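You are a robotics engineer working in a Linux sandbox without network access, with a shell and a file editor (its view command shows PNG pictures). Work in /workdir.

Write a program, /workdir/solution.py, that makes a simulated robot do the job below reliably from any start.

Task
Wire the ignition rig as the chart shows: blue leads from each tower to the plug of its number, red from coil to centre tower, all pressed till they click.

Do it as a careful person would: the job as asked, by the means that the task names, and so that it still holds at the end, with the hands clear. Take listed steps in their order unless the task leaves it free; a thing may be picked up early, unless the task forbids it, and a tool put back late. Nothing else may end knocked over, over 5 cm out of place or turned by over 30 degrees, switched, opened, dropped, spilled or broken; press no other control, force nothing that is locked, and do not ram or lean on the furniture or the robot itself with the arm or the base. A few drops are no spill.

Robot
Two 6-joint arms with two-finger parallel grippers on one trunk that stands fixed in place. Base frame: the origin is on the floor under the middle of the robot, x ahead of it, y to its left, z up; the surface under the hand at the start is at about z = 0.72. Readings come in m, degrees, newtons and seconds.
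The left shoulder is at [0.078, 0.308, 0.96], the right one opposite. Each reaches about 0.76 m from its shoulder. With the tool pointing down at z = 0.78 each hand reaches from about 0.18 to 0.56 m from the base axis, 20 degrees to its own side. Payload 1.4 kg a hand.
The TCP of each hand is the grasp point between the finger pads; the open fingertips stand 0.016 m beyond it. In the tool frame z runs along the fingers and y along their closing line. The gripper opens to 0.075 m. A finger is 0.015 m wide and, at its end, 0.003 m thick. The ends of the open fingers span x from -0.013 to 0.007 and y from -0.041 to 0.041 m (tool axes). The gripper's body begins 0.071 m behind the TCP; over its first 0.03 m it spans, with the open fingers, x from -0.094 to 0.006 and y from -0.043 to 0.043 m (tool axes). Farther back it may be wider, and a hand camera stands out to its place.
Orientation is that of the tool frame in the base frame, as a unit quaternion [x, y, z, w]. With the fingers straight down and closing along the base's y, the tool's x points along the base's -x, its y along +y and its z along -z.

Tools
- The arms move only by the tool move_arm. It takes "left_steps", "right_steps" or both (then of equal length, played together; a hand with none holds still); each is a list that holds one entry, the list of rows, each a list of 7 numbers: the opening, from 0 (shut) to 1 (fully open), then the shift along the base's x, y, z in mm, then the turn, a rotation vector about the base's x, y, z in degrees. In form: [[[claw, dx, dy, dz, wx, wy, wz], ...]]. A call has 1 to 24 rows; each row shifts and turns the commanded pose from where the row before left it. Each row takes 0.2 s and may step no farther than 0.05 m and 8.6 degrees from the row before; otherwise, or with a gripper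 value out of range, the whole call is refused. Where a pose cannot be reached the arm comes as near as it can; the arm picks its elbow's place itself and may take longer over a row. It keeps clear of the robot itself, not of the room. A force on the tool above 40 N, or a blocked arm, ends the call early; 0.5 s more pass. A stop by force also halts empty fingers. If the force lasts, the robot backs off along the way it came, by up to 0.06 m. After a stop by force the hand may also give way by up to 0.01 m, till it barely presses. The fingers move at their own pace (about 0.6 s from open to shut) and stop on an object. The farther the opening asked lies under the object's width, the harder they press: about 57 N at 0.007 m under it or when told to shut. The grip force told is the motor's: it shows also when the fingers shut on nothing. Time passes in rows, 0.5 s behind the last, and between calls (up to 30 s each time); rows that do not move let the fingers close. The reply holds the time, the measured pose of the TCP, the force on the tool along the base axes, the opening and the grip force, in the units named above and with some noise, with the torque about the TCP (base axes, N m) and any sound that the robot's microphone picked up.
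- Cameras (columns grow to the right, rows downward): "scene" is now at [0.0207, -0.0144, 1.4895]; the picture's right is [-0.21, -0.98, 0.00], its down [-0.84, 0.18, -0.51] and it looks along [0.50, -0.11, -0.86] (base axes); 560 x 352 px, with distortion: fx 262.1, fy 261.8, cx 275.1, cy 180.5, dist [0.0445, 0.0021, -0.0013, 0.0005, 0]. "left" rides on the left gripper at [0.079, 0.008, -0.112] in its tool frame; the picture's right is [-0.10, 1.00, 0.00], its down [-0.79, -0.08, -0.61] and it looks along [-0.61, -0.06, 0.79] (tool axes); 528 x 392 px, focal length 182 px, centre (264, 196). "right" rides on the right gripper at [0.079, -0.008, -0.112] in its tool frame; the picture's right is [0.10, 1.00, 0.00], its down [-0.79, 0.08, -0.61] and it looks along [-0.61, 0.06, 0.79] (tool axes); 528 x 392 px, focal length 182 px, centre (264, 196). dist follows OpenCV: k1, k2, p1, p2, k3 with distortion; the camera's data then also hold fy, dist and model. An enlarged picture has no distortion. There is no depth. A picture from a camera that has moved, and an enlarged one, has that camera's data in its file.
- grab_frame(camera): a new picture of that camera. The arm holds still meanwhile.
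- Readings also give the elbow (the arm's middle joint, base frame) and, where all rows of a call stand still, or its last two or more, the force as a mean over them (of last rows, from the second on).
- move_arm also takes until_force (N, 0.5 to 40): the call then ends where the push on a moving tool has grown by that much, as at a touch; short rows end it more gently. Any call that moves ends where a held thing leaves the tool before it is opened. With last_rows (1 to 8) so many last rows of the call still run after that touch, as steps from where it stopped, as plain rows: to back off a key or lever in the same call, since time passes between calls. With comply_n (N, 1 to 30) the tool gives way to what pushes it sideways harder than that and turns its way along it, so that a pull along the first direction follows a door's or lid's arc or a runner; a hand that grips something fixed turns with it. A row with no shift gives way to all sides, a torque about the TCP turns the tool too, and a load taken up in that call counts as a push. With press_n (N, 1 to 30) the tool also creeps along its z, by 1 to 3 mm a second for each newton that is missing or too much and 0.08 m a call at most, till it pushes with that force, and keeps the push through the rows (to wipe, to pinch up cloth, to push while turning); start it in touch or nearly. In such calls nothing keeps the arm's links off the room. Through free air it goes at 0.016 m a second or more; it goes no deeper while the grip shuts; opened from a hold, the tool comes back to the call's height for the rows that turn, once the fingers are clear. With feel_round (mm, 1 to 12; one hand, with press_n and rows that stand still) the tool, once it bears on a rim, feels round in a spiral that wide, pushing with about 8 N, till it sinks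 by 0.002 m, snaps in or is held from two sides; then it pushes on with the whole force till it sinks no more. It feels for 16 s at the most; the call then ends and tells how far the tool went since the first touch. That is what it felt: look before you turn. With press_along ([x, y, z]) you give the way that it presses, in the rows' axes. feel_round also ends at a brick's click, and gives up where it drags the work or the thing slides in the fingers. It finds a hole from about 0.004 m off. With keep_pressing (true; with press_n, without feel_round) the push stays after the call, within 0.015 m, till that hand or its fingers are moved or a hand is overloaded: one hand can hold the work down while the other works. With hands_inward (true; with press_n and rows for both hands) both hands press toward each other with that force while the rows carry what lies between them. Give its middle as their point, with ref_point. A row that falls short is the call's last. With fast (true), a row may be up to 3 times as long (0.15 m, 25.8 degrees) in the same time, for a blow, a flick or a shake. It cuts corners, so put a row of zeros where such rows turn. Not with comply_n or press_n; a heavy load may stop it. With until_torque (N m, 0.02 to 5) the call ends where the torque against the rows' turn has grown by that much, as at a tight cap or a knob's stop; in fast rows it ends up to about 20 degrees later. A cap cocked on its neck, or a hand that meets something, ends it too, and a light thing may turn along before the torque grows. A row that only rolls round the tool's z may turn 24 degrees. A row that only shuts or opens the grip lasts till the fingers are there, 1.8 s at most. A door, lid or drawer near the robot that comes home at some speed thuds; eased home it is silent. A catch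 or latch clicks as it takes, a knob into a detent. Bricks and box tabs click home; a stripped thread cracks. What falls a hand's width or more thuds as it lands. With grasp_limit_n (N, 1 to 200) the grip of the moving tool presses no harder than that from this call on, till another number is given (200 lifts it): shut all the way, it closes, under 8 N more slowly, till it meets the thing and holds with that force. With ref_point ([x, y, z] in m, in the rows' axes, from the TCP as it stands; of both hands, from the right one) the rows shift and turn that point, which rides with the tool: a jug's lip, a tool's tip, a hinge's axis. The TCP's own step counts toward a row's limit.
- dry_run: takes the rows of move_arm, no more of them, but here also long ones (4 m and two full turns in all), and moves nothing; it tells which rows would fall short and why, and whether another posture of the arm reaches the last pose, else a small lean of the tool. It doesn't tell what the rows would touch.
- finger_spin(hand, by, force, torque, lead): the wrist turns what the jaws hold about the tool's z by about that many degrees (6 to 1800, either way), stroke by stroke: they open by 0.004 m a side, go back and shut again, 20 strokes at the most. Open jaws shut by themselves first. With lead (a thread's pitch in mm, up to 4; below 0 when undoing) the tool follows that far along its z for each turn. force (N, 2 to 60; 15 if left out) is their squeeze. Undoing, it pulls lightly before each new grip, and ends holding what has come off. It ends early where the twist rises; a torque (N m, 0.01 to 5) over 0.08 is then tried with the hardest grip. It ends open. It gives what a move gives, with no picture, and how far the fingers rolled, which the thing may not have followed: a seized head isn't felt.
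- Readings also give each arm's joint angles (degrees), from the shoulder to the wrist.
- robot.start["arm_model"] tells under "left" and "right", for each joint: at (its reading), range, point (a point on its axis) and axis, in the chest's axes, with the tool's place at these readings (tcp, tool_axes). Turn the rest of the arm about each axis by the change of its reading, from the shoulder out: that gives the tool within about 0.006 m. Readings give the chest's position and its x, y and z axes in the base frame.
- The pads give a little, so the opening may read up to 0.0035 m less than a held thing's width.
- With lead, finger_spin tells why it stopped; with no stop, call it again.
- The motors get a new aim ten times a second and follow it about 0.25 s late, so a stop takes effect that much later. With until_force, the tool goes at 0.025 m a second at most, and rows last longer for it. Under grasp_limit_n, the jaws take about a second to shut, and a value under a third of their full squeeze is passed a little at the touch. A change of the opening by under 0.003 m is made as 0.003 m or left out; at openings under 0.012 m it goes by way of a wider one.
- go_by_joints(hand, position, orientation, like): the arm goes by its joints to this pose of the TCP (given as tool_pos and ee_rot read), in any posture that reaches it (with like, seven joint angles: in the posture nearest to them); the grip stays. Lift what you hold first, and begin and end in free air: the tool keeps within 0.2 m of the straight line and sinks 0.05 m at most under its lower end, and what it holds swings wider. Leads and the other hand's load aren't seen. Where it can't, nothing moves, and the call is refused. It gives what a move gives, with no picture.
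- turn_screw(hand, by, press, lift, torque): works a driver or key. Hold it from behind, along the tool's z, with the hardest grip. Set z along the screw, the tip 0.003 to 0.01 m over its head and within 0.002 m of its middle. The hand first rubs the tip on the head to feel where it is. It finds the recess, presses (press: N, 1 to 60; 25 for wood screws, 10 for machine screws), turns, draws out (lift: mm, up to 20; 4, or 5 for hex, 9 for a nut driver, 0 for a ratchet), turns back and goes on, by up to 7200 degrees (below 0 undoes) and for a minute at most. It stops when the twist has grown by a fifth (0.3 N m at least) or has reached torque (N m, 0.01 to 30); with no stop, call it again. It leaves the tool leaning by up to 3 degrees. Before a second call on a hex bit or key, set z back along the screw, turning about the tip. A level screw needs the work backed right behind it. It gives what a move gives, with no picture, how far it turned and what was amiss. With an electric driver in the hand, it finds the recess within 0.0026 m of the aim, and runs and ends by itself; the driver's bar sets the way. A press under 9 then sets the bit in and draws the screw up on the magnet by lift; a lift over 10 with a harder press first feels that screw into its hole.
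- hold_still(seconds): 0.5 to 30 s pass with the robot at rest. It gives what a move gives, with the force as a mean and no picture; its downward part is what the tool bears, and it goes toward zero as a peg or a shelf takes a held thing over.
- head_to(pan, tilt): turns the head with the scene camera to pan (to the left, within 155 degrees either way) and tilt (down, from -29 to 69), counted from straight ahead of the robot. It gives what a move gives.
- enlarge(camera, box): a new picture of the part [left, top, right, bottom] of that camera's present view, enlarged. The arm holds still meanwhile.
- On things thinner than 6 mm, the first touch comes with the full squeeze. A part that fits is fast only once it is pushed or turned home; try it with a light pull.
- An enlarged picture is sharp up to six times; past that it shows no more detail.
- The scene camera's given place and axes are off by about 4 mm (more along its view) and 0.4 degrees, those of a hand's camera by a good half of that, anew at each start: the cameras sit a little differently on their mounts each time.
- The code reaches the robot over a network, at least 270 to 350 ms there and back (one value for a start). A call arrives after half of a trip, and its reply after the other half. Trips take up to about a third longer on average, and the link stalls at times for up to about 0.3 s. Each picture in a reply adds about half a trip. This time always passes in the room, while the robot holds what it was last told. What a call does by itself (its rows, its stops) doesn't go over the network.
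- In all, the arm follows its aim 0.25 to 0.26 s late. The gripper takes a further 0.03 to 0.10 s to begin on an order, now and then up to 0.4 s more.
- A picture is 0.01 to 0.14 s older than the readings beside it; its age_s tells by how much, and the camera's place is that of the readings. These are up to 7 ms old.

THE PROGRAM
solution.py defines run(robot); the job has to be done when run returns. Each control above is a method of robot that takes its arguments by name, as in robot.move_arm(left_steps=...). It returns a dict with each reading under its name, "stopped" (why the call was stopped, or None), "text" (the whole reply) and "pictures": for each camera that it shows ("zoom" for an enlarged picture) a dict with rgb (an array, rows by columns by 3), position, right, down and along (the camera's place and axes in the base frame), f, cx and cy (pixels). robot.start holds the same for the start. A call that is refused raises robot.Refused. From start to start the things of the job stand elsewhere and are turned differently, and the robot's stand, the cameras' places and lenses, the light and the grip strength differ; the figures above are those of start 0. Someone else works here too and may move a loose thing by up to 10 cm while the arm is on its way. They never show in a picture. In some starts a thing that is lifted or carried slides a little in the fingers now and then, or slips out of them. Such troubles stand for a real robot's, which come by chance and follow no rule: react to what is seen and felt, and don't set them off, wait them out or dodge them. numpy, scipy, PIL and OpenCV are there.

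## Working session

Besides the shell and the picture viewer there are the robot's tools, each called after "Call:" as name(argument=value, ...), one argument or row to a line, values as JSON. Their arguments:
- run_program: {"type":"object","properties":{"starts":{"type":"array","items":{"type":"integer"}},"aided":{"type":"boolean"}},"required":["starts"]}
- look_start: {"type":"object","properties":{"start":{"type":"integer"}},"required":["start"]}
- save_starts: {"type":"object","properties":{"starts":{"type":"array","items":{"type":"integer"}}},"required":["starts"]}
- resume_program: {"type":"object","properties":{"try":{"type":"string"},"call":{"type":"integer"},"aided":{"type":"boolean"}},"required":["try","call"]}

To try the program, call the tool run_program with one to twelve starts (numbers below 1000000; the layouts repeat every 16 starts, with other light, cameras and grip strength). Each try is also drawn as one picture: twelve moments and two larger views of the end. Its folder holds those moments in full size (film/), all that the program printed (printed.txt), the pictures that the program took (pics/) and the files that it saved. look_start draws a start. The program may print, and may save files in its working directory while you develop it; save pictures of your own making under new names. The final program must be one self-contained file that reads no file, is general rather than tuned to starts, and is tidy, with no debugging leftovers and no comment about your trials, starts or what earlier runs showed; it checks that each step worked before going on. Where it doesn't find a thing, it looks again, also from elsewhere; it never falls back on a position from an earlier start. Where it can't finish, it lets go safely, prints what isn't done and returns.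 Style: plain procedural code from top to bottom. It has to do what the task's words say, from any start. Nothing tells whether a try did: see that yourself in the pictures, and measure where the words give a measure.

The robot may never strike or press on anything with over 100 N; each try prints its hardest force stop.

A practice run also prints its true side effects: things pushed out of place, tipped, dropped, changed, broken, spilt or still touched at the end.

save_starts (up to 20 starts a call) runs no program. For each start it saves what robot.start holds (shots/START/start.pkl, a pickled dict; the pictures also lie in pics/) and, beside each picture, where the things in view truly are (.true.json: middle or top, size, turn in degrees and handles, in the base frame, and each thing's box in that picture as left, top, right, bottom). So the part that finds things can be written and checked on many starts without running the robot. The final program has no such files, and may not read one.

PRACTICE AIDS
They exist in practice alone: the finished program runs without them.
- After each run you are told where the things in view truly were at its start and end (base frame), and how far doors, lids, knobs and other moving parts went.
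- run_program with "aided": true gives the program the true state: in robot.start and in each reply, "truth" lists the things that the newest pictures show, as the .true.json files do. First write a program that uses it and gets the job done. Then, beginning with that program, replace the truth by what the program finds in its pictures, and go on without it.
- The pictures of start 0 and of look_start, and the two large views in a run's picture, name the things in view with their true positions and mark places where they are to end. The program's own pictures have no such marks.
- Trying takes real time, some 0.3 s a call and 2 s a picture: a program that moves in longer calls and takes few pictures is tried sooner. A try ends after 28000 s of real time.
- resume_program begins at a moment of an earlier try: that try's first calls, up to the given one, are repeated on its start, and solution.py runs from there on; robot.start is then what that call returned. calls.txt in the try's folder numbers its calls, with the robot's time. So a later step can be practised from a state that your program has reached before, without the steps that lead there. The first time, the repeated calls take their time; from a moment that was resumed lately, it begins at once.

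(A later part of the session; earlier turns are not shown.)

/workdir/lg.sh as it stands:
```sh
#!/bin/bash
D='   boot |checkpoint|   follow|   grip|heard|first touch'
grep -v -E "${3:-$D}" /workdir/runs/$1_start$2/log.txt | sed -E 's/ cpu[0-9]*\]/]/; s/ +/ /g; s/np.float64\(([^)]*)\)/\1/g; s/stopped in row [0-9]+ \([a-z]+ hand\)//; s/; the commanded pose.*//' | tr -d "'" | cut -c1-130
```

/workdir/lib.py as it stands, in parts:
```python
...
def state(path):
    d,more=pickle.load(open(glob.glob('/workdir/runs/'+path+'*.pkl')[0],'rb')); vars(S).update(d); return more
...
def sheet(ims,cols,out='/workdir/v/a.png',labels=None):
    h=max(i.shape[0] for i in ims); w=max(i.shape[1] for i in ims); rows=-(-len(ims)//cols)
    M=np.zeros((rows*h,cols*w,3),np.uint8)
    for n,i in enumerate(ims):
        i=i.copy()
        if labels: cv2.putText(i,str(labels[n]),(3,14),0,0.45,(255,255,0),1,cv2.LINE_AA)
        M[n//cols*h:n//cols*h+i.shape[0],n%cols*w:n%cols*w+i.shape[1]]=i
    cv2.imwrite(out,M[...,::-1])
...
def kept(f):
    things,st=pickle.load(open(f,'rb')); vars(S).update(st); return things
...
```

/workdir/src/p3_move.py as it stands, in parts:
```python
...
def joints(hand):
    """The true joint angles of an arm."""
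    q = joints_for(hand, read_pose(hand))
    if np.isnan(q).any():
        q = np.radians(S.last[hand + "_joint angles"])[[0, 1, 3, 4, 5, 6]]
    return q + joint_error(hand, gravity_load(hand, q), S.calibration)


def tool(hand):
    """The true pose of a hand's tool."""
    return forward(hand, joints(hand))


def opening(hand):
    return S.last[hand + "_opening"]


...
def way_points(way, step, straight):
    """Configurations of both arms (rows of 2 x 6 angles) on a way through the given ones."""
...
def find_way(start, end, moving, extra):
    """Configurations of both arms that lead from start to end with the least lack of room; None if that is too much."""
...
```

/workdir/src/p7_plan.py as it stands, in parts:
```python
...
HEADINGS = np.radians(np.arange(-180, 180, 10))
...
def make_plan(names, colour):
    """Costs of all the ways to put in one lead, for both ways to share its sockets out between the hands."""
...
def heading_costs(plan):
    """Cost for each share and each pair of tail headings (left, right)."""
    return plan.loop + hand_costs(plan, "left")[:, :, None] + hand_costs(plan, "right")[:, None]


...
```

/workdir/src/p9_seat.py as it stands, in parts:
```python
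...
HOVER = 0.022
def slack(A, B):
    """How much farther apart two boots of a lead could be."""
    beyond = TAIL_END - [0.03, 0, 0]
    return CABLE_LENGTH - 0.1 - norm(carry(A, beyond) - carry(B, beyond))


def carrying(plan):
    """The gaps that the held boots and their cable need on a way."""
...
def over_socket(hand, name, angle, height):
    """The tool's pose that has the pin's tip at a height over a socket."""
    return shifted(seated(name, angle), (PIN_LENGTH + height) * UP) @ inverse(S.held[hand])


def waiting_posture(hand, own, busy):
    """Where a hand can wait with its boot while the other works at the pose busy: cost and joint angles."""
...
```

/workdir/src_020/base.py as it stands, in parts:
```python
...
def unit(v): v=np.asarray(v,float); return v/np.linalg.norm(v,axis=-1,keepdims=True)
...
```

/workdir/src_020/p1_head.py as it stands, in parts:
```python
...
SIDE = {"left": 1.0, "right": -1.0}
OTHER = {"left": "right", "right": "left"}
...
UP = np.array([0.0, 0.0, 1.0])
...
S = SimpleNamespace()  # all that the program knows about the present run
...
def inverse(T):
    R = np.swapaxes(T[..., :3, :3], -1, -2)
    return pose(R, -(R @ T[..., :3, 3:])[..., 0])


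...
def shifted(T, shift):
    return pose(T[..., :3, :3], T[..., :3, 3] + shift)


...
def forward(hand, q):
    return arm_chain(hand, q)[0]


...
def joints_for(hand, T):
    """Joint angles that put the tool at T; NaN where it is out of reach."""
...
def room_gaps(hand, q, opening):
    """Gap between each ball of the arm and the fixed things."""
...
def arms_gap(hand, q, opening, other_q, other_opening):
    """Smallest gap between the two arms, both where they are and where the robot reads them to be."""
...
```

```bash
cd /workdir && ./lg.sh 022 8 'checkpoint'
```

```text
[183 433s] waits {left: 0.4, right: 1.2}
[183 433s] seat right tower 4 {left: -40.0, right: -20.0} cost 1.6 [ -0. -14. -0.]
[188 444s] grip right [ 0.45 0.29 -0.01] [-0.4 0.4 -0.4] [-2. 1. -2.]
[190 447s] pin [27.6 38.7 16.9] 0.64 [0.47] [ 1.2 -0. -0.2]
[192 451s] pin [21.2 22.8 14.8] 0.61 [0.5] [-0.5 -0. -1.2]
[193 454s] STOP : the arm was blocked
[196 455s] grip right [0.66 0.44] [-0.7 -0.5 2.2] [ 1. -2. -2.]
[198 458s] pin [ 7.8 12.3 25.2] 0.67 [0.72] [-1.3 -0.6 -0.1]
[200 460s] pin [ 0.2 9.4 20.5] 0.67 [0.7] [0.9 0.9 1.1]
[202 462s] pin [-0.5 8.1 17.1] 0.66 [0.72] [-0.5 0.1 0.1]
[204 463s] pin [-1.7 6.5 13.4] 0.67 [0.69] [ 0.1 -0. 0. ]
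[206 465s] pin [-1.5 5.1 10.1] 0.65 [0.72] [-0.3 0.1 0.6]
[208 467s] pin [-2.2 4.7 7.5] 0.61 [0.71] [-0.3 0.5 0.4]
[210 468s] pin [-2.1 4.6 6.7] 0.61 [0.67] [-0.7 -0.5 0. ]
[212 470s] pin [-1.6 3.5 6.8] 0.6 [0.63] [ 0.2 -0. 0.2]
[214 471s] pin [-3.7 2.9 6.4] 0.56 [0.68] [-0.9 0. -0. ]
[216 473s] pin [-1.8 2.6 1.7] 0.49 [0.57] [1. 0.2 0.2]
[218 475s] pin [-1. 1.7 2.3] 0.55 [0.51] [-0.2 0.2 0.3]
[220 477s] pin [ 0.2 -0.3 -6.6] 0.35
[220 477s] in [-0.1 -0.2 -6.2] [ 1. 13. 12.]
[221 479s] push 6 [-1. 0. -3.4] [ 2. 10. 12.]
[222 481s] push 10 [-2.5 -0.8 -7.6] [ 1. 11. 15.]
[223 482s] push 14 [ -3.3 -1.2 -11.4] [ 5. 12. 25.]
[224 484s] push 18 [ -4.2 -1.7 -15.4] [ 7. 13. 31.]
[225 486s] {heard: snap}
[225 486s] push 22 [ -4.2 -2. -20.3] [ 4. 12. 34.]
[226 487s] eased True [ -5.8 -5.3 -21.2] [ 0. 9. 21.]
[229 494s] seat left plug 4 {left: -40.0, right: -20.0} cost 1.6 [-36. -13. 8.]
[231 497s] grip left [0.74] [ 1. -0.7 -1.3] [7. 2. 3.]
[233 499s] pin [ -8.8 -17.4 13.1] 0.7 [0.74] [0.1 0.1 0.4]
[235 501s] pin [ -8.6 -13.8 3.7] 0.68 [0.73] [-0.7 -0.2 -0.2]
[237 503s] pin [ -6.1 -12.2 0.8] 0.66 [0.72] [-0.3 -0. -0.2]
[239 505s] pin [ -5.6 -11.3 -0.2] 0.67 [0.74] [ 0.4 -0. 0.7]
[241 507s] pin [ -5.5 -11.5 -0.6] 0.67 [0.72] [-0.4 -0.3 -0.1]
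[242 509s] STOP : the force on the tool passed its limit at 40 N (the readings are fro
[244 510s] grip left [0.67] [ 1.3 0.3 -0.9] [2. 1. 1.]
[246 512s] pin [ -8.4 -15.8 17.2] 0.71 [0.69] [ 0.3 -0.7 0.3]
[248 515s] pin [-12.6 -11.8 7.4] 0.69 [0.71] [ 0.1 0.1 -0.1]
[250 516s] pin [ -8.8 -11.6 4.3] 0.67 [0.72] [ 0.3 -0.5 -0.4]
[252 518s] pin [ -8.1 -11. 0.4] 0.66 [0.7] [-0.3 0.4 -0.4]
[254 521s] pin [ -3.5 -11.7 -0.1] 0.67 [0.72] [ 0.4 -0.5 0.2]
[255 523s] STOP : the force on the tool passed its limit at 40 N (the readings are fro
[257 524s] grip left [0.67] [ 1.8 -0.1 -0.5] [-0. -2. -1.]
[259 526s] pin [ -8.7 -14.9 17.1] 0.71 [0.68] [-0. 0.4 0.1]
[261 529s] pin [-13.1 -11. 8.8] 0.68 [0.69] [ 0.6 -1.1 0.2]
[263 530s] pin [ -9.2 -11. 5.3] 0.67 [0.69] [ 0.1 0.4 -0.4]
[265 532s] pin [ -6.9 -10.7 1.5] 0.67 [0.66] [-0.4 0. -0.2]
[267 534s] pin [ -5.3 -10.3 1.5] 0.67 [0.66] [-0.3 0.2 0.5]
[268 536s] STOP : the force on the tool passed its limit at 40 N (the readings are fro
[270 538s] grip left [0.65] [-0. -0. -0.4] [0. 0. 0.]
[270 538s] seat failed
[270 538s] seat left plug 4 {left: -100.0, right: -20.0} cost 5.6 [-44. -13. 7.]
[272 542s] grip left [0.61] [-0.9 1.1 -0.2] [ 0. 1. -0.]
[274 544s] pin [ 2.8 4.1 26.1] 0.68 [0.64] [-0.8 0.7 -0.6]
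[276 545s] pin [-2.9 8.4 19.7] 0.67 [0.65] [0.1 0.1 0.4]
[278 547s] pin [-2.9 6.7 18.7] 0.67 [0.67] [-0.6 0.5 -0.1]
[280 548s] pin [-2.6 6.1 15.5] 0.66 [0.58] [0.3 0.3 0. ]
[282 550s] pin [-3.4 5.5 13.2] 0.65 [0.62] [-0.6 1. -0.8]
[284 551s] pin [-3.3 6.1 8.9] 0.59 [0.67] [ 0.7 -1.8 1. ]
[286 553s] pin [-3.5 6.5 2.7] 0.39 [0.66] [ 0.6 -0.1 0.1]
[288 554s] pin [1.3 2.8 5.8] 0.57 [0.68] [-0.7 0.3 -0.7]
[290 556s] pin [-2.4 5.5 2.9] 0.43 [0.71] [-0.6 0.6 -1.2]
[292 557s] pin [-1.1 3.9 4.6] 0.54 [0.66] [ 1.3 -0.6 2.2]
[294 559s] pin [ 1.6 -1. 5.4] 0.62 [0.63] [-0.8 0.6 -0.5]
[296 561s] pin [-4.7 4.2 1.9] 0.42 [0.63] [-0. 0. -0.2]
[298 562s] pin [-2.7 2.6 4. ] 0.53 [0.61] [-0.5 0.7 -0.7]
[300 564s] pin [0.1 1.9 4.4] 0.56 [0.64] [ 0.6 -0.2 1.4]
[303 566s] grip left [0.66] [ 0.8 -0.7 -0.2] [ 1. -0. 2.]
[305 568s] pin [ 2.3 1.1 25.1] 0.68 [0.65] [-0.2 0.3 0.6]
[307 570s] pin [-7. 9.2 16.5] 0.62 [0.69] [0.9 0.2 0.1]
[309 572s] pin [-2.1 5.1 16.3] 0.66 [0.65] [ 0.6 -0.6 0.8]
[311 573s] pin [-3.3 6.3 14. ] 0.64 [0.68] [ 0.1 -0.6 -0.7]
[313 575s] pin [-2.7 7.5 9.5] 0.58 [0.66] [-0.3 -0.1 -0.8]
[315 576s] pin [-2. 6.7 5.6] 0.5 [0.7] [ 0.9 -1.1 0.3]
[317 578s] pin [-0.8 3.4 0.4] 0.45 [0.71] [-0.5 0.9 -1.2]
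[319 579s] pin [-1.3 3.1 2.2] 0.53 [0.67] [-0.2 -0.4 -0.3]
[321 581s] pin [-1.3 2.7 2. ] 0.54 [0.67] [ 0. 0.2 -0.1]
[323 584s] pin [ 2.7 -5.7 0.3] 0.61
[323 584s] in [0. 0. 6.6] [-8. 4. 10.]
[325 585s] grip left [0.6] [ 0.1 -0.9 0. ] [-0. 1. 2.]
[327 587s] pin [ 0.3 -0.5 22.9] 0.68 [0.6] [ 0.1 0.1 -0.1]
[329 588s] pin [-6.6 10.2 15.6] 0.61 [0.64] [ 1.3 -1.2 0.9]
[331 590s] pin [-3.3 7.1 15. ] 0.66 [0.63] [-0. 0.3 -0.6]
[333 592s] pin [-1.3 5.3 12.4] 0.65 [0.59] [ 0.5 -0.8 0.4]
[335 593s] pin [-4.7 7.7 7.4] 0.54 [0.64] [-0.1 -0.1 -0.9]
[337 595s] pin [-1.9 5.4 2.1] 0.46 [0.71] [-0.3 -0.4 -1.1]
[339 597s] pin [-1.9 2.2 3.8] 0.57 [0.64] [ 0.1 -0.8 -0.6]
[341 598s] pin [-1.1 1.9 2.1] 0.57 [0.61] [ 0.2 0.5 -0.2]
[343 601s] pin [ 1.3 -0.8 -1.8] 0.52
[343 601s] in [ 0.7 0.3 -0.5] [-19. 7. 19.]
[345 603s] grip left [0.62] [-1. -0.4 0.6] [ 1. 1. -1.]
[345 603s] seat failed
[345 603s] seat left plug 4 {left: -130.0, right: -20.0} cost 12.5 [-47. -14. 3.]
[347 605s] grip left [0.71] [-0.3 -0.2 -0. ] [-0. -1. -1.]
[349 607s] pin [-2.1 1.2 20.7] 0.69 [0.72] [ 1.7 -0.9 0.5]
[351 609s] pin [ 1.2 7.2 17.8] 0.69 [0.73] [-0.1 -0.4 -0.1]
[353 610s] pin [ 0.4 8.9 13.4] 0.64 [0.75] [-0. -0.1 -0.4]
[355 612s] pin [1.2 8.3 9.9] 0.6 [0.73] [ 0.2 0.1 -0.1]
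[357 614s] pin [1.5 6.1 6.7] 0.57 [0.72] [ 0.6 -0.8 0.1]
[359 615s] pin [0.3 2.7 2.5] 0.53 [0.75] [-0.8 0.8 -1. ]
[361 618s] pin [ 0.4 -0. -9.3] 0.31
[361 618s] in [ 0.4 -0. -9.3] [-6. 6. 9.]
[362 620s] push 6 [-1.2 1.8 -2.4] [-1. 1. 9.]
[363 622s] push 10 [-3.5 2.8 -5. ] [ 1. -1. 11.]
[364 624s] push 14 [-7.1 3.7 -9.6] [ 1. -0. 17.]
[365 626s] push 18 [ -9.6 3.4 -13.1] [ 5. -2. 20.]
[366 627s] push 22 [-12.2 3.4 -17.3] [ 9. -5. 20.]
[367 628s] STOP : the arm was blocked
[367 628s] eased False [ -3.1 -2.5 -12.5] [-4. 4. 13.]
[369 632s] press plug 4 1.0
[373 638s] top [0.42 0.4 ] [-8.7 1.1 14.4]
[376 640s] top [0.44 0.39] [-2.2 -2.7 7.9]
[379 642s] top [0.48 0.37] [-1.2 -3.2 5.9]
[382 644s] top [0.49 0.55] [-0.2 -3.9 4.8]
[385 646s] top [0.49 0.54] [ 7.9 -6.2 4.7]
[388 649s] top [0.49 0.53] [ 6.9 -1.6 5. ]
[391 651s] top [0.5 0.52] [ 5.7 -1.2 5.5]
[394 653s] top [0.53 0.51] [4.9 0. 6. ]
[397 659s] push 6 [-4.7 2. -2.1] [-7. 1. 4.]
[398 660s] push 11 [-8.2 1.8 -4.8] [ 1. -2. 12.]
[399 662s] push 16 [-10. 2.2 -7.8] [ 0. -1. 18.]
[400 664s] {heard: snap}
[400 664s] push 20 [-12.4 3.8 -13.2] [ 3. -2. 21.]
[403 669s] STOP : the force on the tool passed its limit at 40 N (the readings are fro
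[404 670s] STOP : the force on the tool passed its limit at 40 N (the readings are fro
```

```bash
cd /workdir && ls runs/022_start8/film; sed -n 184,200p runs/022_start8/calls.txt | cut -c1-200; cat > t38.py <<'E'
from lib import *
for n in sys.argv[3:]:
    f=glob.glob(f'runs/{sys.argv[1]}_start{sys.argv[2]}/keep_{int(n):04d}_*.pkl')[0]; kept(f)
    print(n,f[-9:])
    for h in SIDE: print('  ',h,np.degrees(joints(h)).round(),np.array(S.last[h+'_joint angles']),'F',S.last[h+'_force'],'gap %.3f'%room_gaps(h,joints(h),opening(h)).min(),room_gaps(h,joints(h),opening(h)).argmin())
    print('   arms %.3f'%arms_gap('left',joints('left'),.01,joints('right'),.01), 'slack', slack(*[tool(h)@S.held[h] for h in SIDE]) if len(S.held)==2 else '')
E
python3 t38.py 022 8 188 190 192 193 198 218 231 233 241
```

```text
00_0s.png
01_23s.png
02_52s.png
03_88s.png
04_121s.png
05_154s.png
06_213s.png
07_273s.png
08_347s.png
09_463s.png
10_572s.png
11_672s.png
184 440.2 s move_arm
185 443.8 s move_arm
186 444.1 s enlarge
187 444.5 s enlarge
188 444.9 s enlarge
189 447.2 s move_arm
190 447.5 s enlarge
191 450.9 s move_arm
192 451.2 s enlarge
193 453.7 s move_arm
194 455.0 s move_arm
195 455.3 s enlarge
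196 455.8 s enlarge
197 457.6 s move_arm
198 457.9 s enlarge
199 459.7 s move_arm
200 460.1 s enlarge
188 _hand.pkl
   left [ 36.  35.  85.  29.  94. -28.] [ 36.2  34.4   0.   85.2  27.   95.7 -27.9] F [-7.2, -9.3, -4.1] gap 0.077 13
   right [25. 28. 85. 46. 94. 44.] [25.1 27.9  0.  85.  44.5 93.6 44.7] F [1.8, 7.8, 6.6] gap 0.062 13
   arms 0.014 slack 0.09234751672309258
190 0_pin.pkl
   left [ 36.  35.  85.  28.  90. -27.] [ 36.5  34.8   0.   85.4  26.3  91.9 -27.4] F [-5.6, -13.1, -6.5] gap 0.075 13
   right [25. 32. 87. 46. 97. 48.] [25.1 31.4  0.  86.6 45.2 96.9 48. ] F [2.1, 12.0, 8.7] gap 0.034 0
   arms 0.011 slack 0.09517683767161535
192 2_pin.pkl
   left [ 36.  35.  85.  28.  86. -27.] [ 37.1  34.9   0.   85.4  26.3  88.2 -27.3] F [-9.8, -17.3, -9.6] gap 0.063 14
   right [24. 25. 98. 38. 97. 48.] [23.5 24.5  0.  98.  37.1 97.2 47.9] F [5.0, 22.0, 11.1] gap 0.035 0
   arms 0.025 slack 0.08877722534257426
193 ocked.pkl
   left [ 37.  35.  86.  28.  84. -27.] [ 37.7  35.1   0.   85.5  26.1  85.6 -27.4] F [-0.2, -1.2, -1.9] gap 0.052 14
   right [ 24.  22. 102.  34.  96.  48.] [ 23.7  22.4   0.  101.6  32.9  96.3  48. ] F [-1.5, 3.2, 3.1] gap 0.033 0
   arms 0.018 slack 0.10439872844591302
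198 8_pin.pkl
   left [ 37.  35.  86.  28.  83. -27.] [ 37.6  35.1   0.   85.5  26.1  85.1 -27.5] F [-1.1, -2.3, -1.5] gap 0.052 14
   right [24. 31. 85. 54. 98. 48.] [24.2 30.8  0.  84.3 52.7 98.2 47.7] F [-5.6, -0.1, -0.3] gap 0.041 0
   arms 0.009 slack 0.10235331738165449
218 8_pin.pkl
   left [ 38.  35.  86.  28.  79. -28.] [ 38.2  35.2   0.   85.5  26.2  81.  -27.6] F [-4.6, -9.0, -5.7] gap 0.041 13
   right [24. 31. 91. 50. 99. 47.] [23.6 30.5  0.  90.2 48.8 99.3 46.8] F [-1.4, 9.9, 6.3] gap 0.027 0
   arms 0.015 slack 0.102667556162905
231 _hand.pkl
   left [ 44.  58.  51.  54. 118. -10.] [ 44.4  57.6   0.   51.3  52.2 120.2 -10.4] F [-14.0, 5.3, -2.4] gap 0.055 20
   right [-39. -21.  98.  54.  89.  -3.] [-39.1 -20.5   0.   97.7  52.5  89.4  -2.4] F [0.0, 0.5, -1.1] gap 0.109 48
   arms 0.337 slack 
233 3_pin.pkl
   left [ 45.  62.  51.  52. 129.  -7.] [ 45.7  61.9   0.   50.7  50.4 131.2  -7. ] F [-11.3, -5.8, 2.0] gap 0.035 13
   right [-39. -21.  98.  54.  89.  -3.] [-39.1 -20.5   0.   97.7  52.5  89.3  -2.4] F [0.6, -0.2, -0.9] gap 0.109 48
   arms 0.327 slack 
241 1_pin.pkl
   left [ 43.  56.  65.  39. 127. -10.] [ 43.5  56.1   0.   64.7  37.4 129.  -10.3] F [-26.3, -25.9, 3.4] gap 0.021 13
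   right [-39. -21.  98.  54.  89.  -3.] [-39.1 -20.5   0.   97.7  52.5  89.3  -2.4] F [0.1, 1.3, -0.2] gap 0.109 48
   arms 0.342 slack 
```

View /workdir/runs/022_start8/film.png

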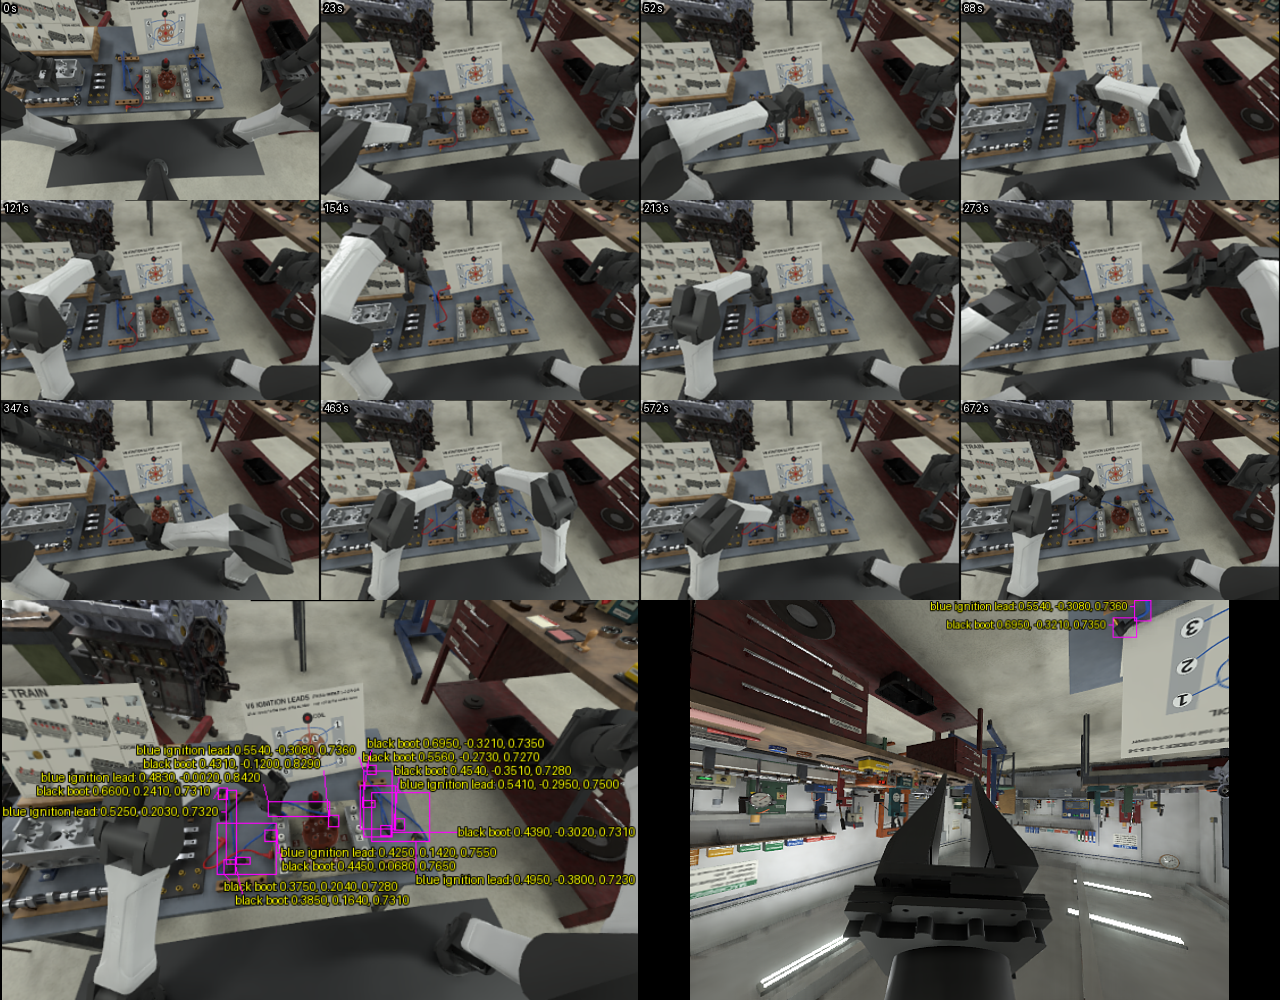

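```bash
cd /workdir && ls runs/022_start8/pics | head -30 | tr '\n' ' '; python3 - <<'E'
import cv2,glob,numpy as np
fs=['runs/022_start8/film/09_463s.png','runs/022_start8/film/10_572s.png','runs/022_start8/film/11_672s.png']
ims=[cv2.imread(f) for f in fs]; print([i.shape for i in ims])
ims=[cv2.resize(i[int(i.shape[0]*.2):int(i.shape[0]*.75),int(i.shape[1]*.3):int(i.shape[1]*.7)],(528,392),interpolation=cv2.INTER_CUBIC) for i in ims]
for n in (186,187,188,195,196,231):
    g=glob.glob(f'runs/022_start8/pics/{n}_*.png')
    if g: ims.append(cv2.resize(cv2.imread(g[0]),(528,392)))
while len(ims)%3: ims.append(ims[0]*0)
cv2.imwrite('v/a.png',np.vstack([np.hstack(ims[i:i+3]) for i in range(0,len(ims),3)]))
E
```

```text
220_zoom.json 220_zoom.png 224_zoom.json 224_zoom.png 225_zoom.json 225_zoom.png 226_zoom.json 226_zoom.png 228_zoom.json 228_zoom.png 230_zoom.json 230_zoom.png 233_zoom.json 233_zoom.png 234_zoom.json 234_zoom.png 236_zoom.json 236_zoom.png 238_zoom.json 238_zoom.png 240_zoom.json 240_zoom.png 243_zoom.json 243_zoom.png 245_zoom.json 245_zoom.png 247_zoom.json 247_zoom.png 249_zoom.json 249_zoom.png [(400, 640, 3), (400, 640, 3), (400, 640, 3)]
```

View /workdir/v/a.png

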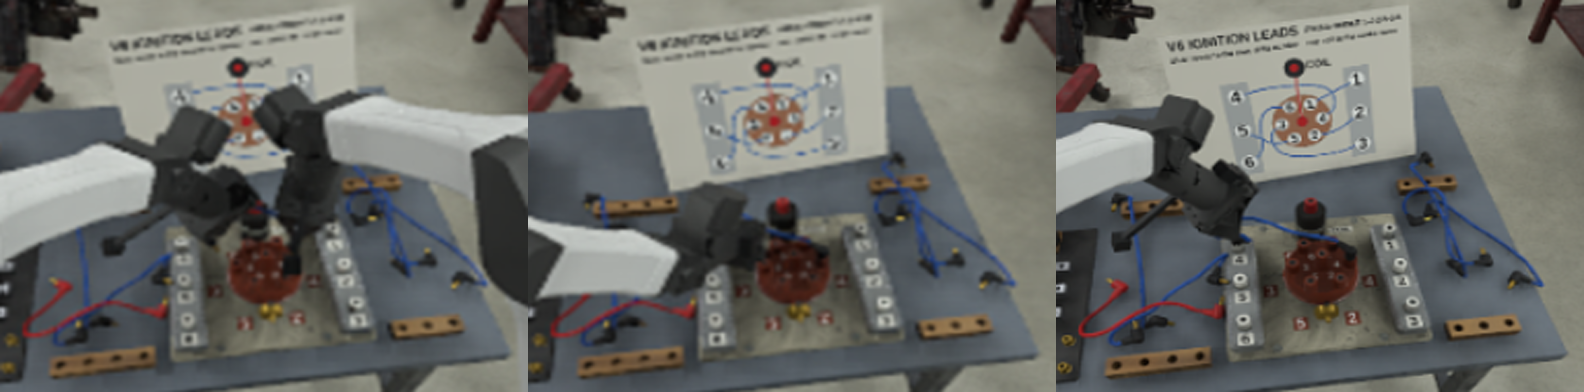

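```bash
cd /workdir && cat > t39.py <<'E'
from lib import *
ims=[];lab=[]
for a in sys.argv[1:]:
    r,s,n=a.split(':')
    f=glob.glob(f'runs/{r}_start{s}/keep_{int(n):04d}_*.pkl')[0]
    V=kept(f)[0]
    for v in (V if isinstance(V,list) else [V]):
        ims.append((255*(cv2.resize(v.rgb,(480,356))/255.)**0.6).astype(np.uint8)); lab.append(a+v.camera)
sheet(ims,4,labels=lab)
E
python3 t39.py 022:8:188 022:8:196 022:8:231 022:8:373 020:8:167
```

```text
(no output)
```

View /workdir/v/a.png

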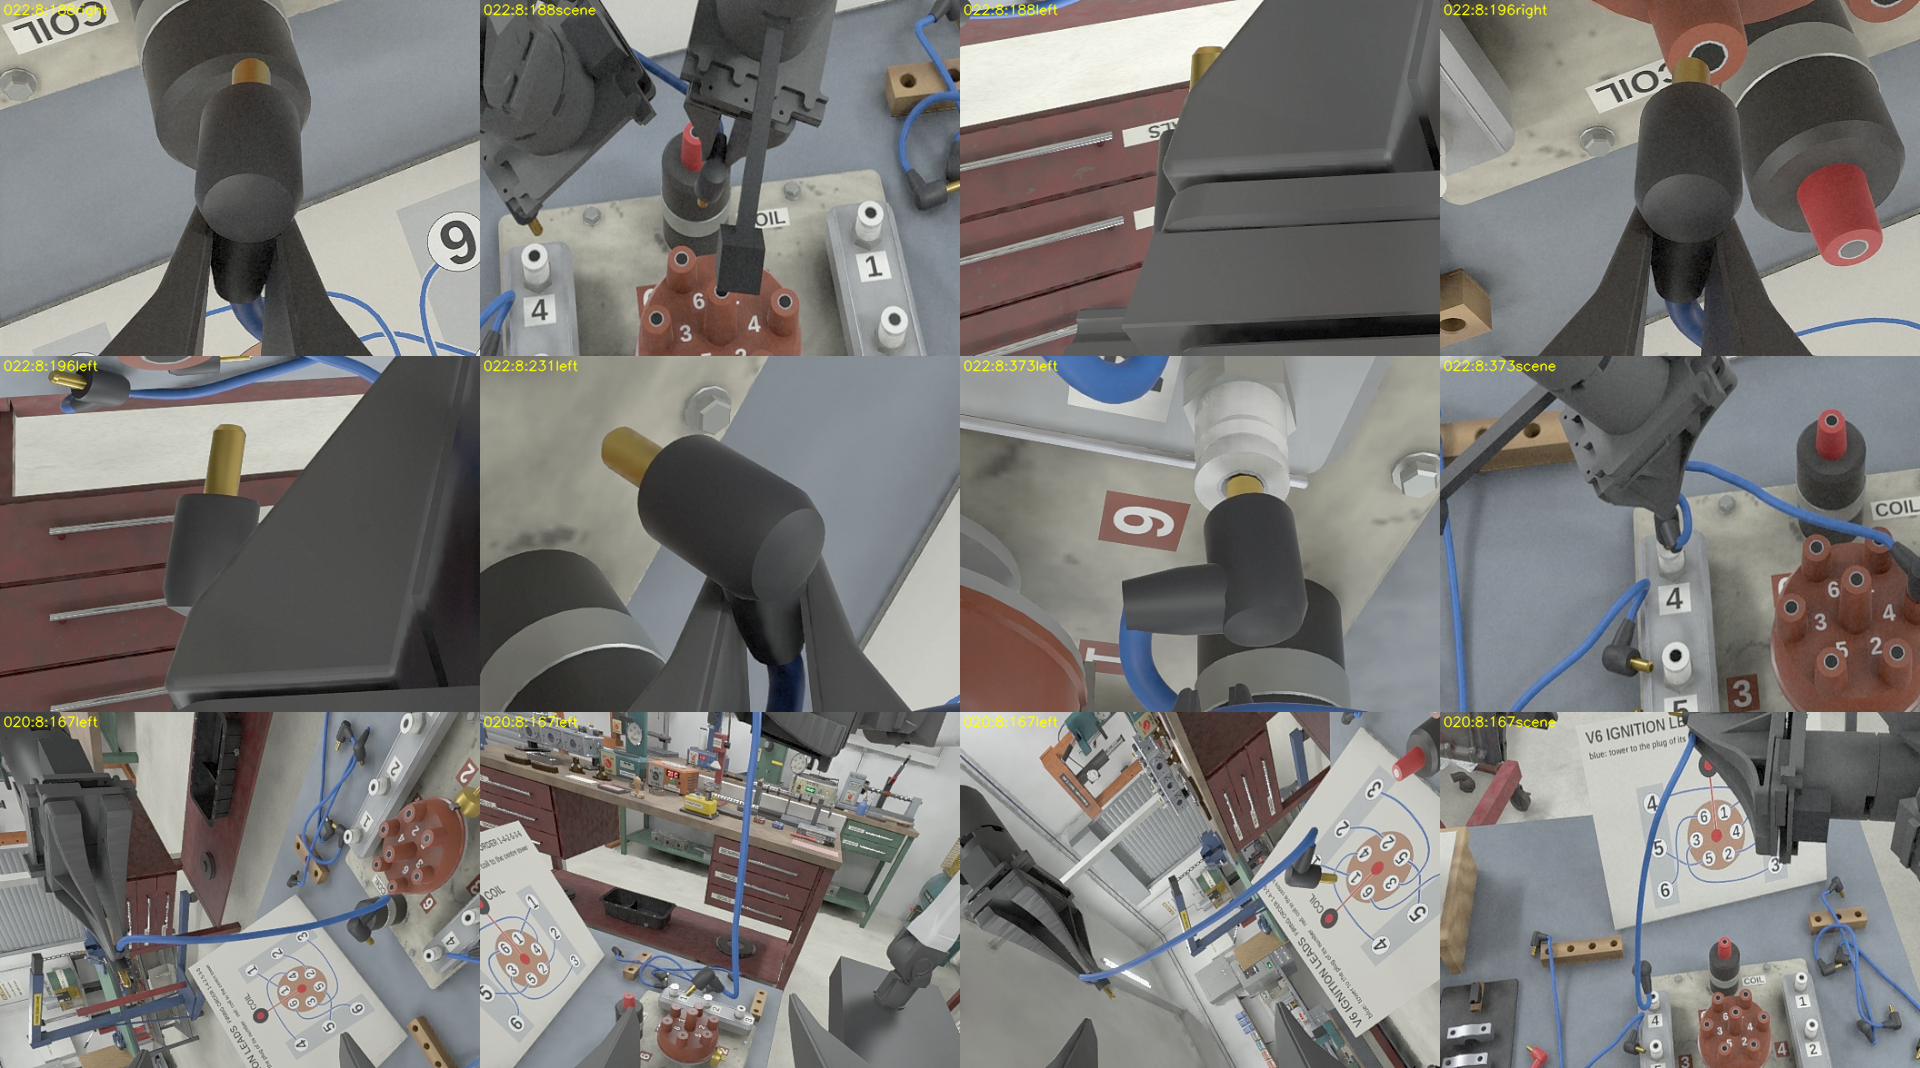

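```bash
cd /workdir && python3 t39.py 020:8:172 020:8:178 020:8:183 020:8:189 && cat > t40.py <<'E'
from lib import *
for r,s,n in [('020',8,183),('020',4,161),('020',1,136),('020',6,216),('020',0,323)]:
    more=state(f'{r}_start{s}/ck_{n:04d}')
    if len(S.held)<2: print('no',s); continue
    plan=make_plan(more['names'],'blue')
    cost=heading_costs(plan); k,*angles=np.unravel_index(cost.argmin(),cost.shape)
    share,angles=plan.shares[k],dict(zip(SIDE,HEADINGS[angles]))
    hover={h:over_socket(h,share[h],angles[h],HOVER) for h in S.held}
    waits={h:waiting_posture(h,hover[h],hover[OTHER[h]]) for h in SIDE}
    hand=max(SIDE,key=lambda h:waits[h][0]); goals={OTHER[hand]:waits[OTHER[hand]][1],hand:joints_for(hand,shifted(hover[hand],0.015*UP))}
    start=np.array([joints(h) for h in SIDE]); end=np.array([goals[h] for h in SIDE])
    w=find_way(start,end,goals,carrying(plan))
    if w is None: continue
    print(s,np.degrees(start).round(),np.degrees(end).round(),len(w))
    q=way_points(w,0.25,True); T=[forward(h,q[:,k]) for k,h in enumerate(SIDE)]
    for k,h in enumerate(SIDE):
        d=unit((inverse(T[k])@T[1-k])[:,:3,3])
        print('  ',h,'azimuth from tail',np.degrees(np.arctan2(d[:,1],-d[:,0])).round(),'\n        toward body',np.degrees(np.arcsin(-d[:,2])).round())
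E
python3 t40.py
```

```text
8 [[  52.    2.  102.   63.  113. -103.]
 [  27.   13.   82.    5.   20. -103.]] [[ 34.  35.  85.  27.  98. -24.]
 [ 24.  29.  85.  55. 100.  43.]] 3
   left azimuth from tail [143. 112.  81.  53.  26.   1.  -7. -15. -24. -34. -44. -55.] 
        toward body [41. 36. 28. 19.  9. -0.  1.  2.  3.  3.  4.  4.]
   right azimuth from tail [64. 78. 85. 84. 78. 75. 79. 82. 83. 85. 86. 88.] 
        toward body [-17. -27. -37. -44. -44. -37. -37. -35. -30. -23. -14.  -3.]
   way 142 0.001
4 [[ 38.  17. 121. -61. 148.   2.]
 [ 45.  31.  36.  36. 112. 112.]] [[   6.    8.  123.   50.  106.  -84.]
 [  63.   32.  112.  -21.   83. -101.]] 3
   left azimuth from tail [-13. -14. -18. -23. -30. -38. -45. -50. -41. -32. -24. -17. -11.  -6.  -2.   0.   1.] 
        toward body [ -1.  -1.  -3.  -5.  -8. -11. -14. -17. -13.  -9.  -4.   0.   5.  11.  15.  19.  21.]
   right azimuth from tail [ -73.  -92. -112. -134. -158.  177.  153.  129.  114.   98.   81.   62.   41.   18.   -7.  -33.  -57.] 
        toward body [-17. -16. -16. -17. -19. -22. -26. -31. -36. -42. -47. -51. -55. -58. -59. -59. -57.]
1 [[ 58.  40.  81.  -2. 139.  96.]
 [ 41.  10.  62.  72. 149. -60.]] [[ 27.  49.  77.  18.  40.  54.]
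 [ 16.  16. 103.  55. 100.  68.]] 3
   left azimuth from tail [ -82.  -84.  -90. -102. -123. -144. -150. -151. -151. -149. -145.] 
        toward body [ 30.  39.  48.  56.  59.  57.  41.  22.   1. -23. -48.]
   right azimuth from tail [ 56.  65.  71.  65.  11. -13.  19.  45.  68.  91. 113.] 
        toward body [-31. -45. -60. -73. -78. -66. -56. -43. -29. -14.   2.]
6 [[ 40.  69.  53. -56.  50.  23.]
 [ 29.  -4.  71.  51. 137.  93.]] [[  48.   67.   27.   79.   92.  -92.]
 [  31.   -7.  142.   33.   99. -100.]] 2
   left azimuth from tail [-21. -23. -24. -24. -24. -24. -25. -25. -25. -24. -21. -16. -10.  -2.   8.] 
        toward body [-5.  3.  8. 13. 17. 20. 22. 22. 20. 18. 14. 10.  7.  4.  2.]
   right azimuth from tail [-104. -121. -140. -159.  179.  154.  124.   88.   50.   16.  -12.  -34.  -52.  -69.  -83.] 
        toward body [-36. -40. -44. -48. -53. -58. -62. -64. -63. -57. -49. -39. -29. -19.  -9.]
0 [[ 61.  58.  57.   4. 158. 111.]
 [ 41.  16.  55.  73. 134. -60.]] [[34. 59. 57. 18. 45. 48.]
 [ 6. 40. 72. 57. 96. 33.]] 3
   left azimuth from tail [ -70.  -71.  -78.  -88.  -96. -101. -102.  -99.  -85.  -41.] 
        toward body [ 21.  31.  37.  37.  30.  18.   5. -16. -44. -62.]
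   right azimuth from tail [ 85.  88.  87.  85.  84.  85.  88.  98. 114. 135.] 
        toward body [-51. -53. -54. -53. -49. -42. -36. -22.  -2.  16.]
```

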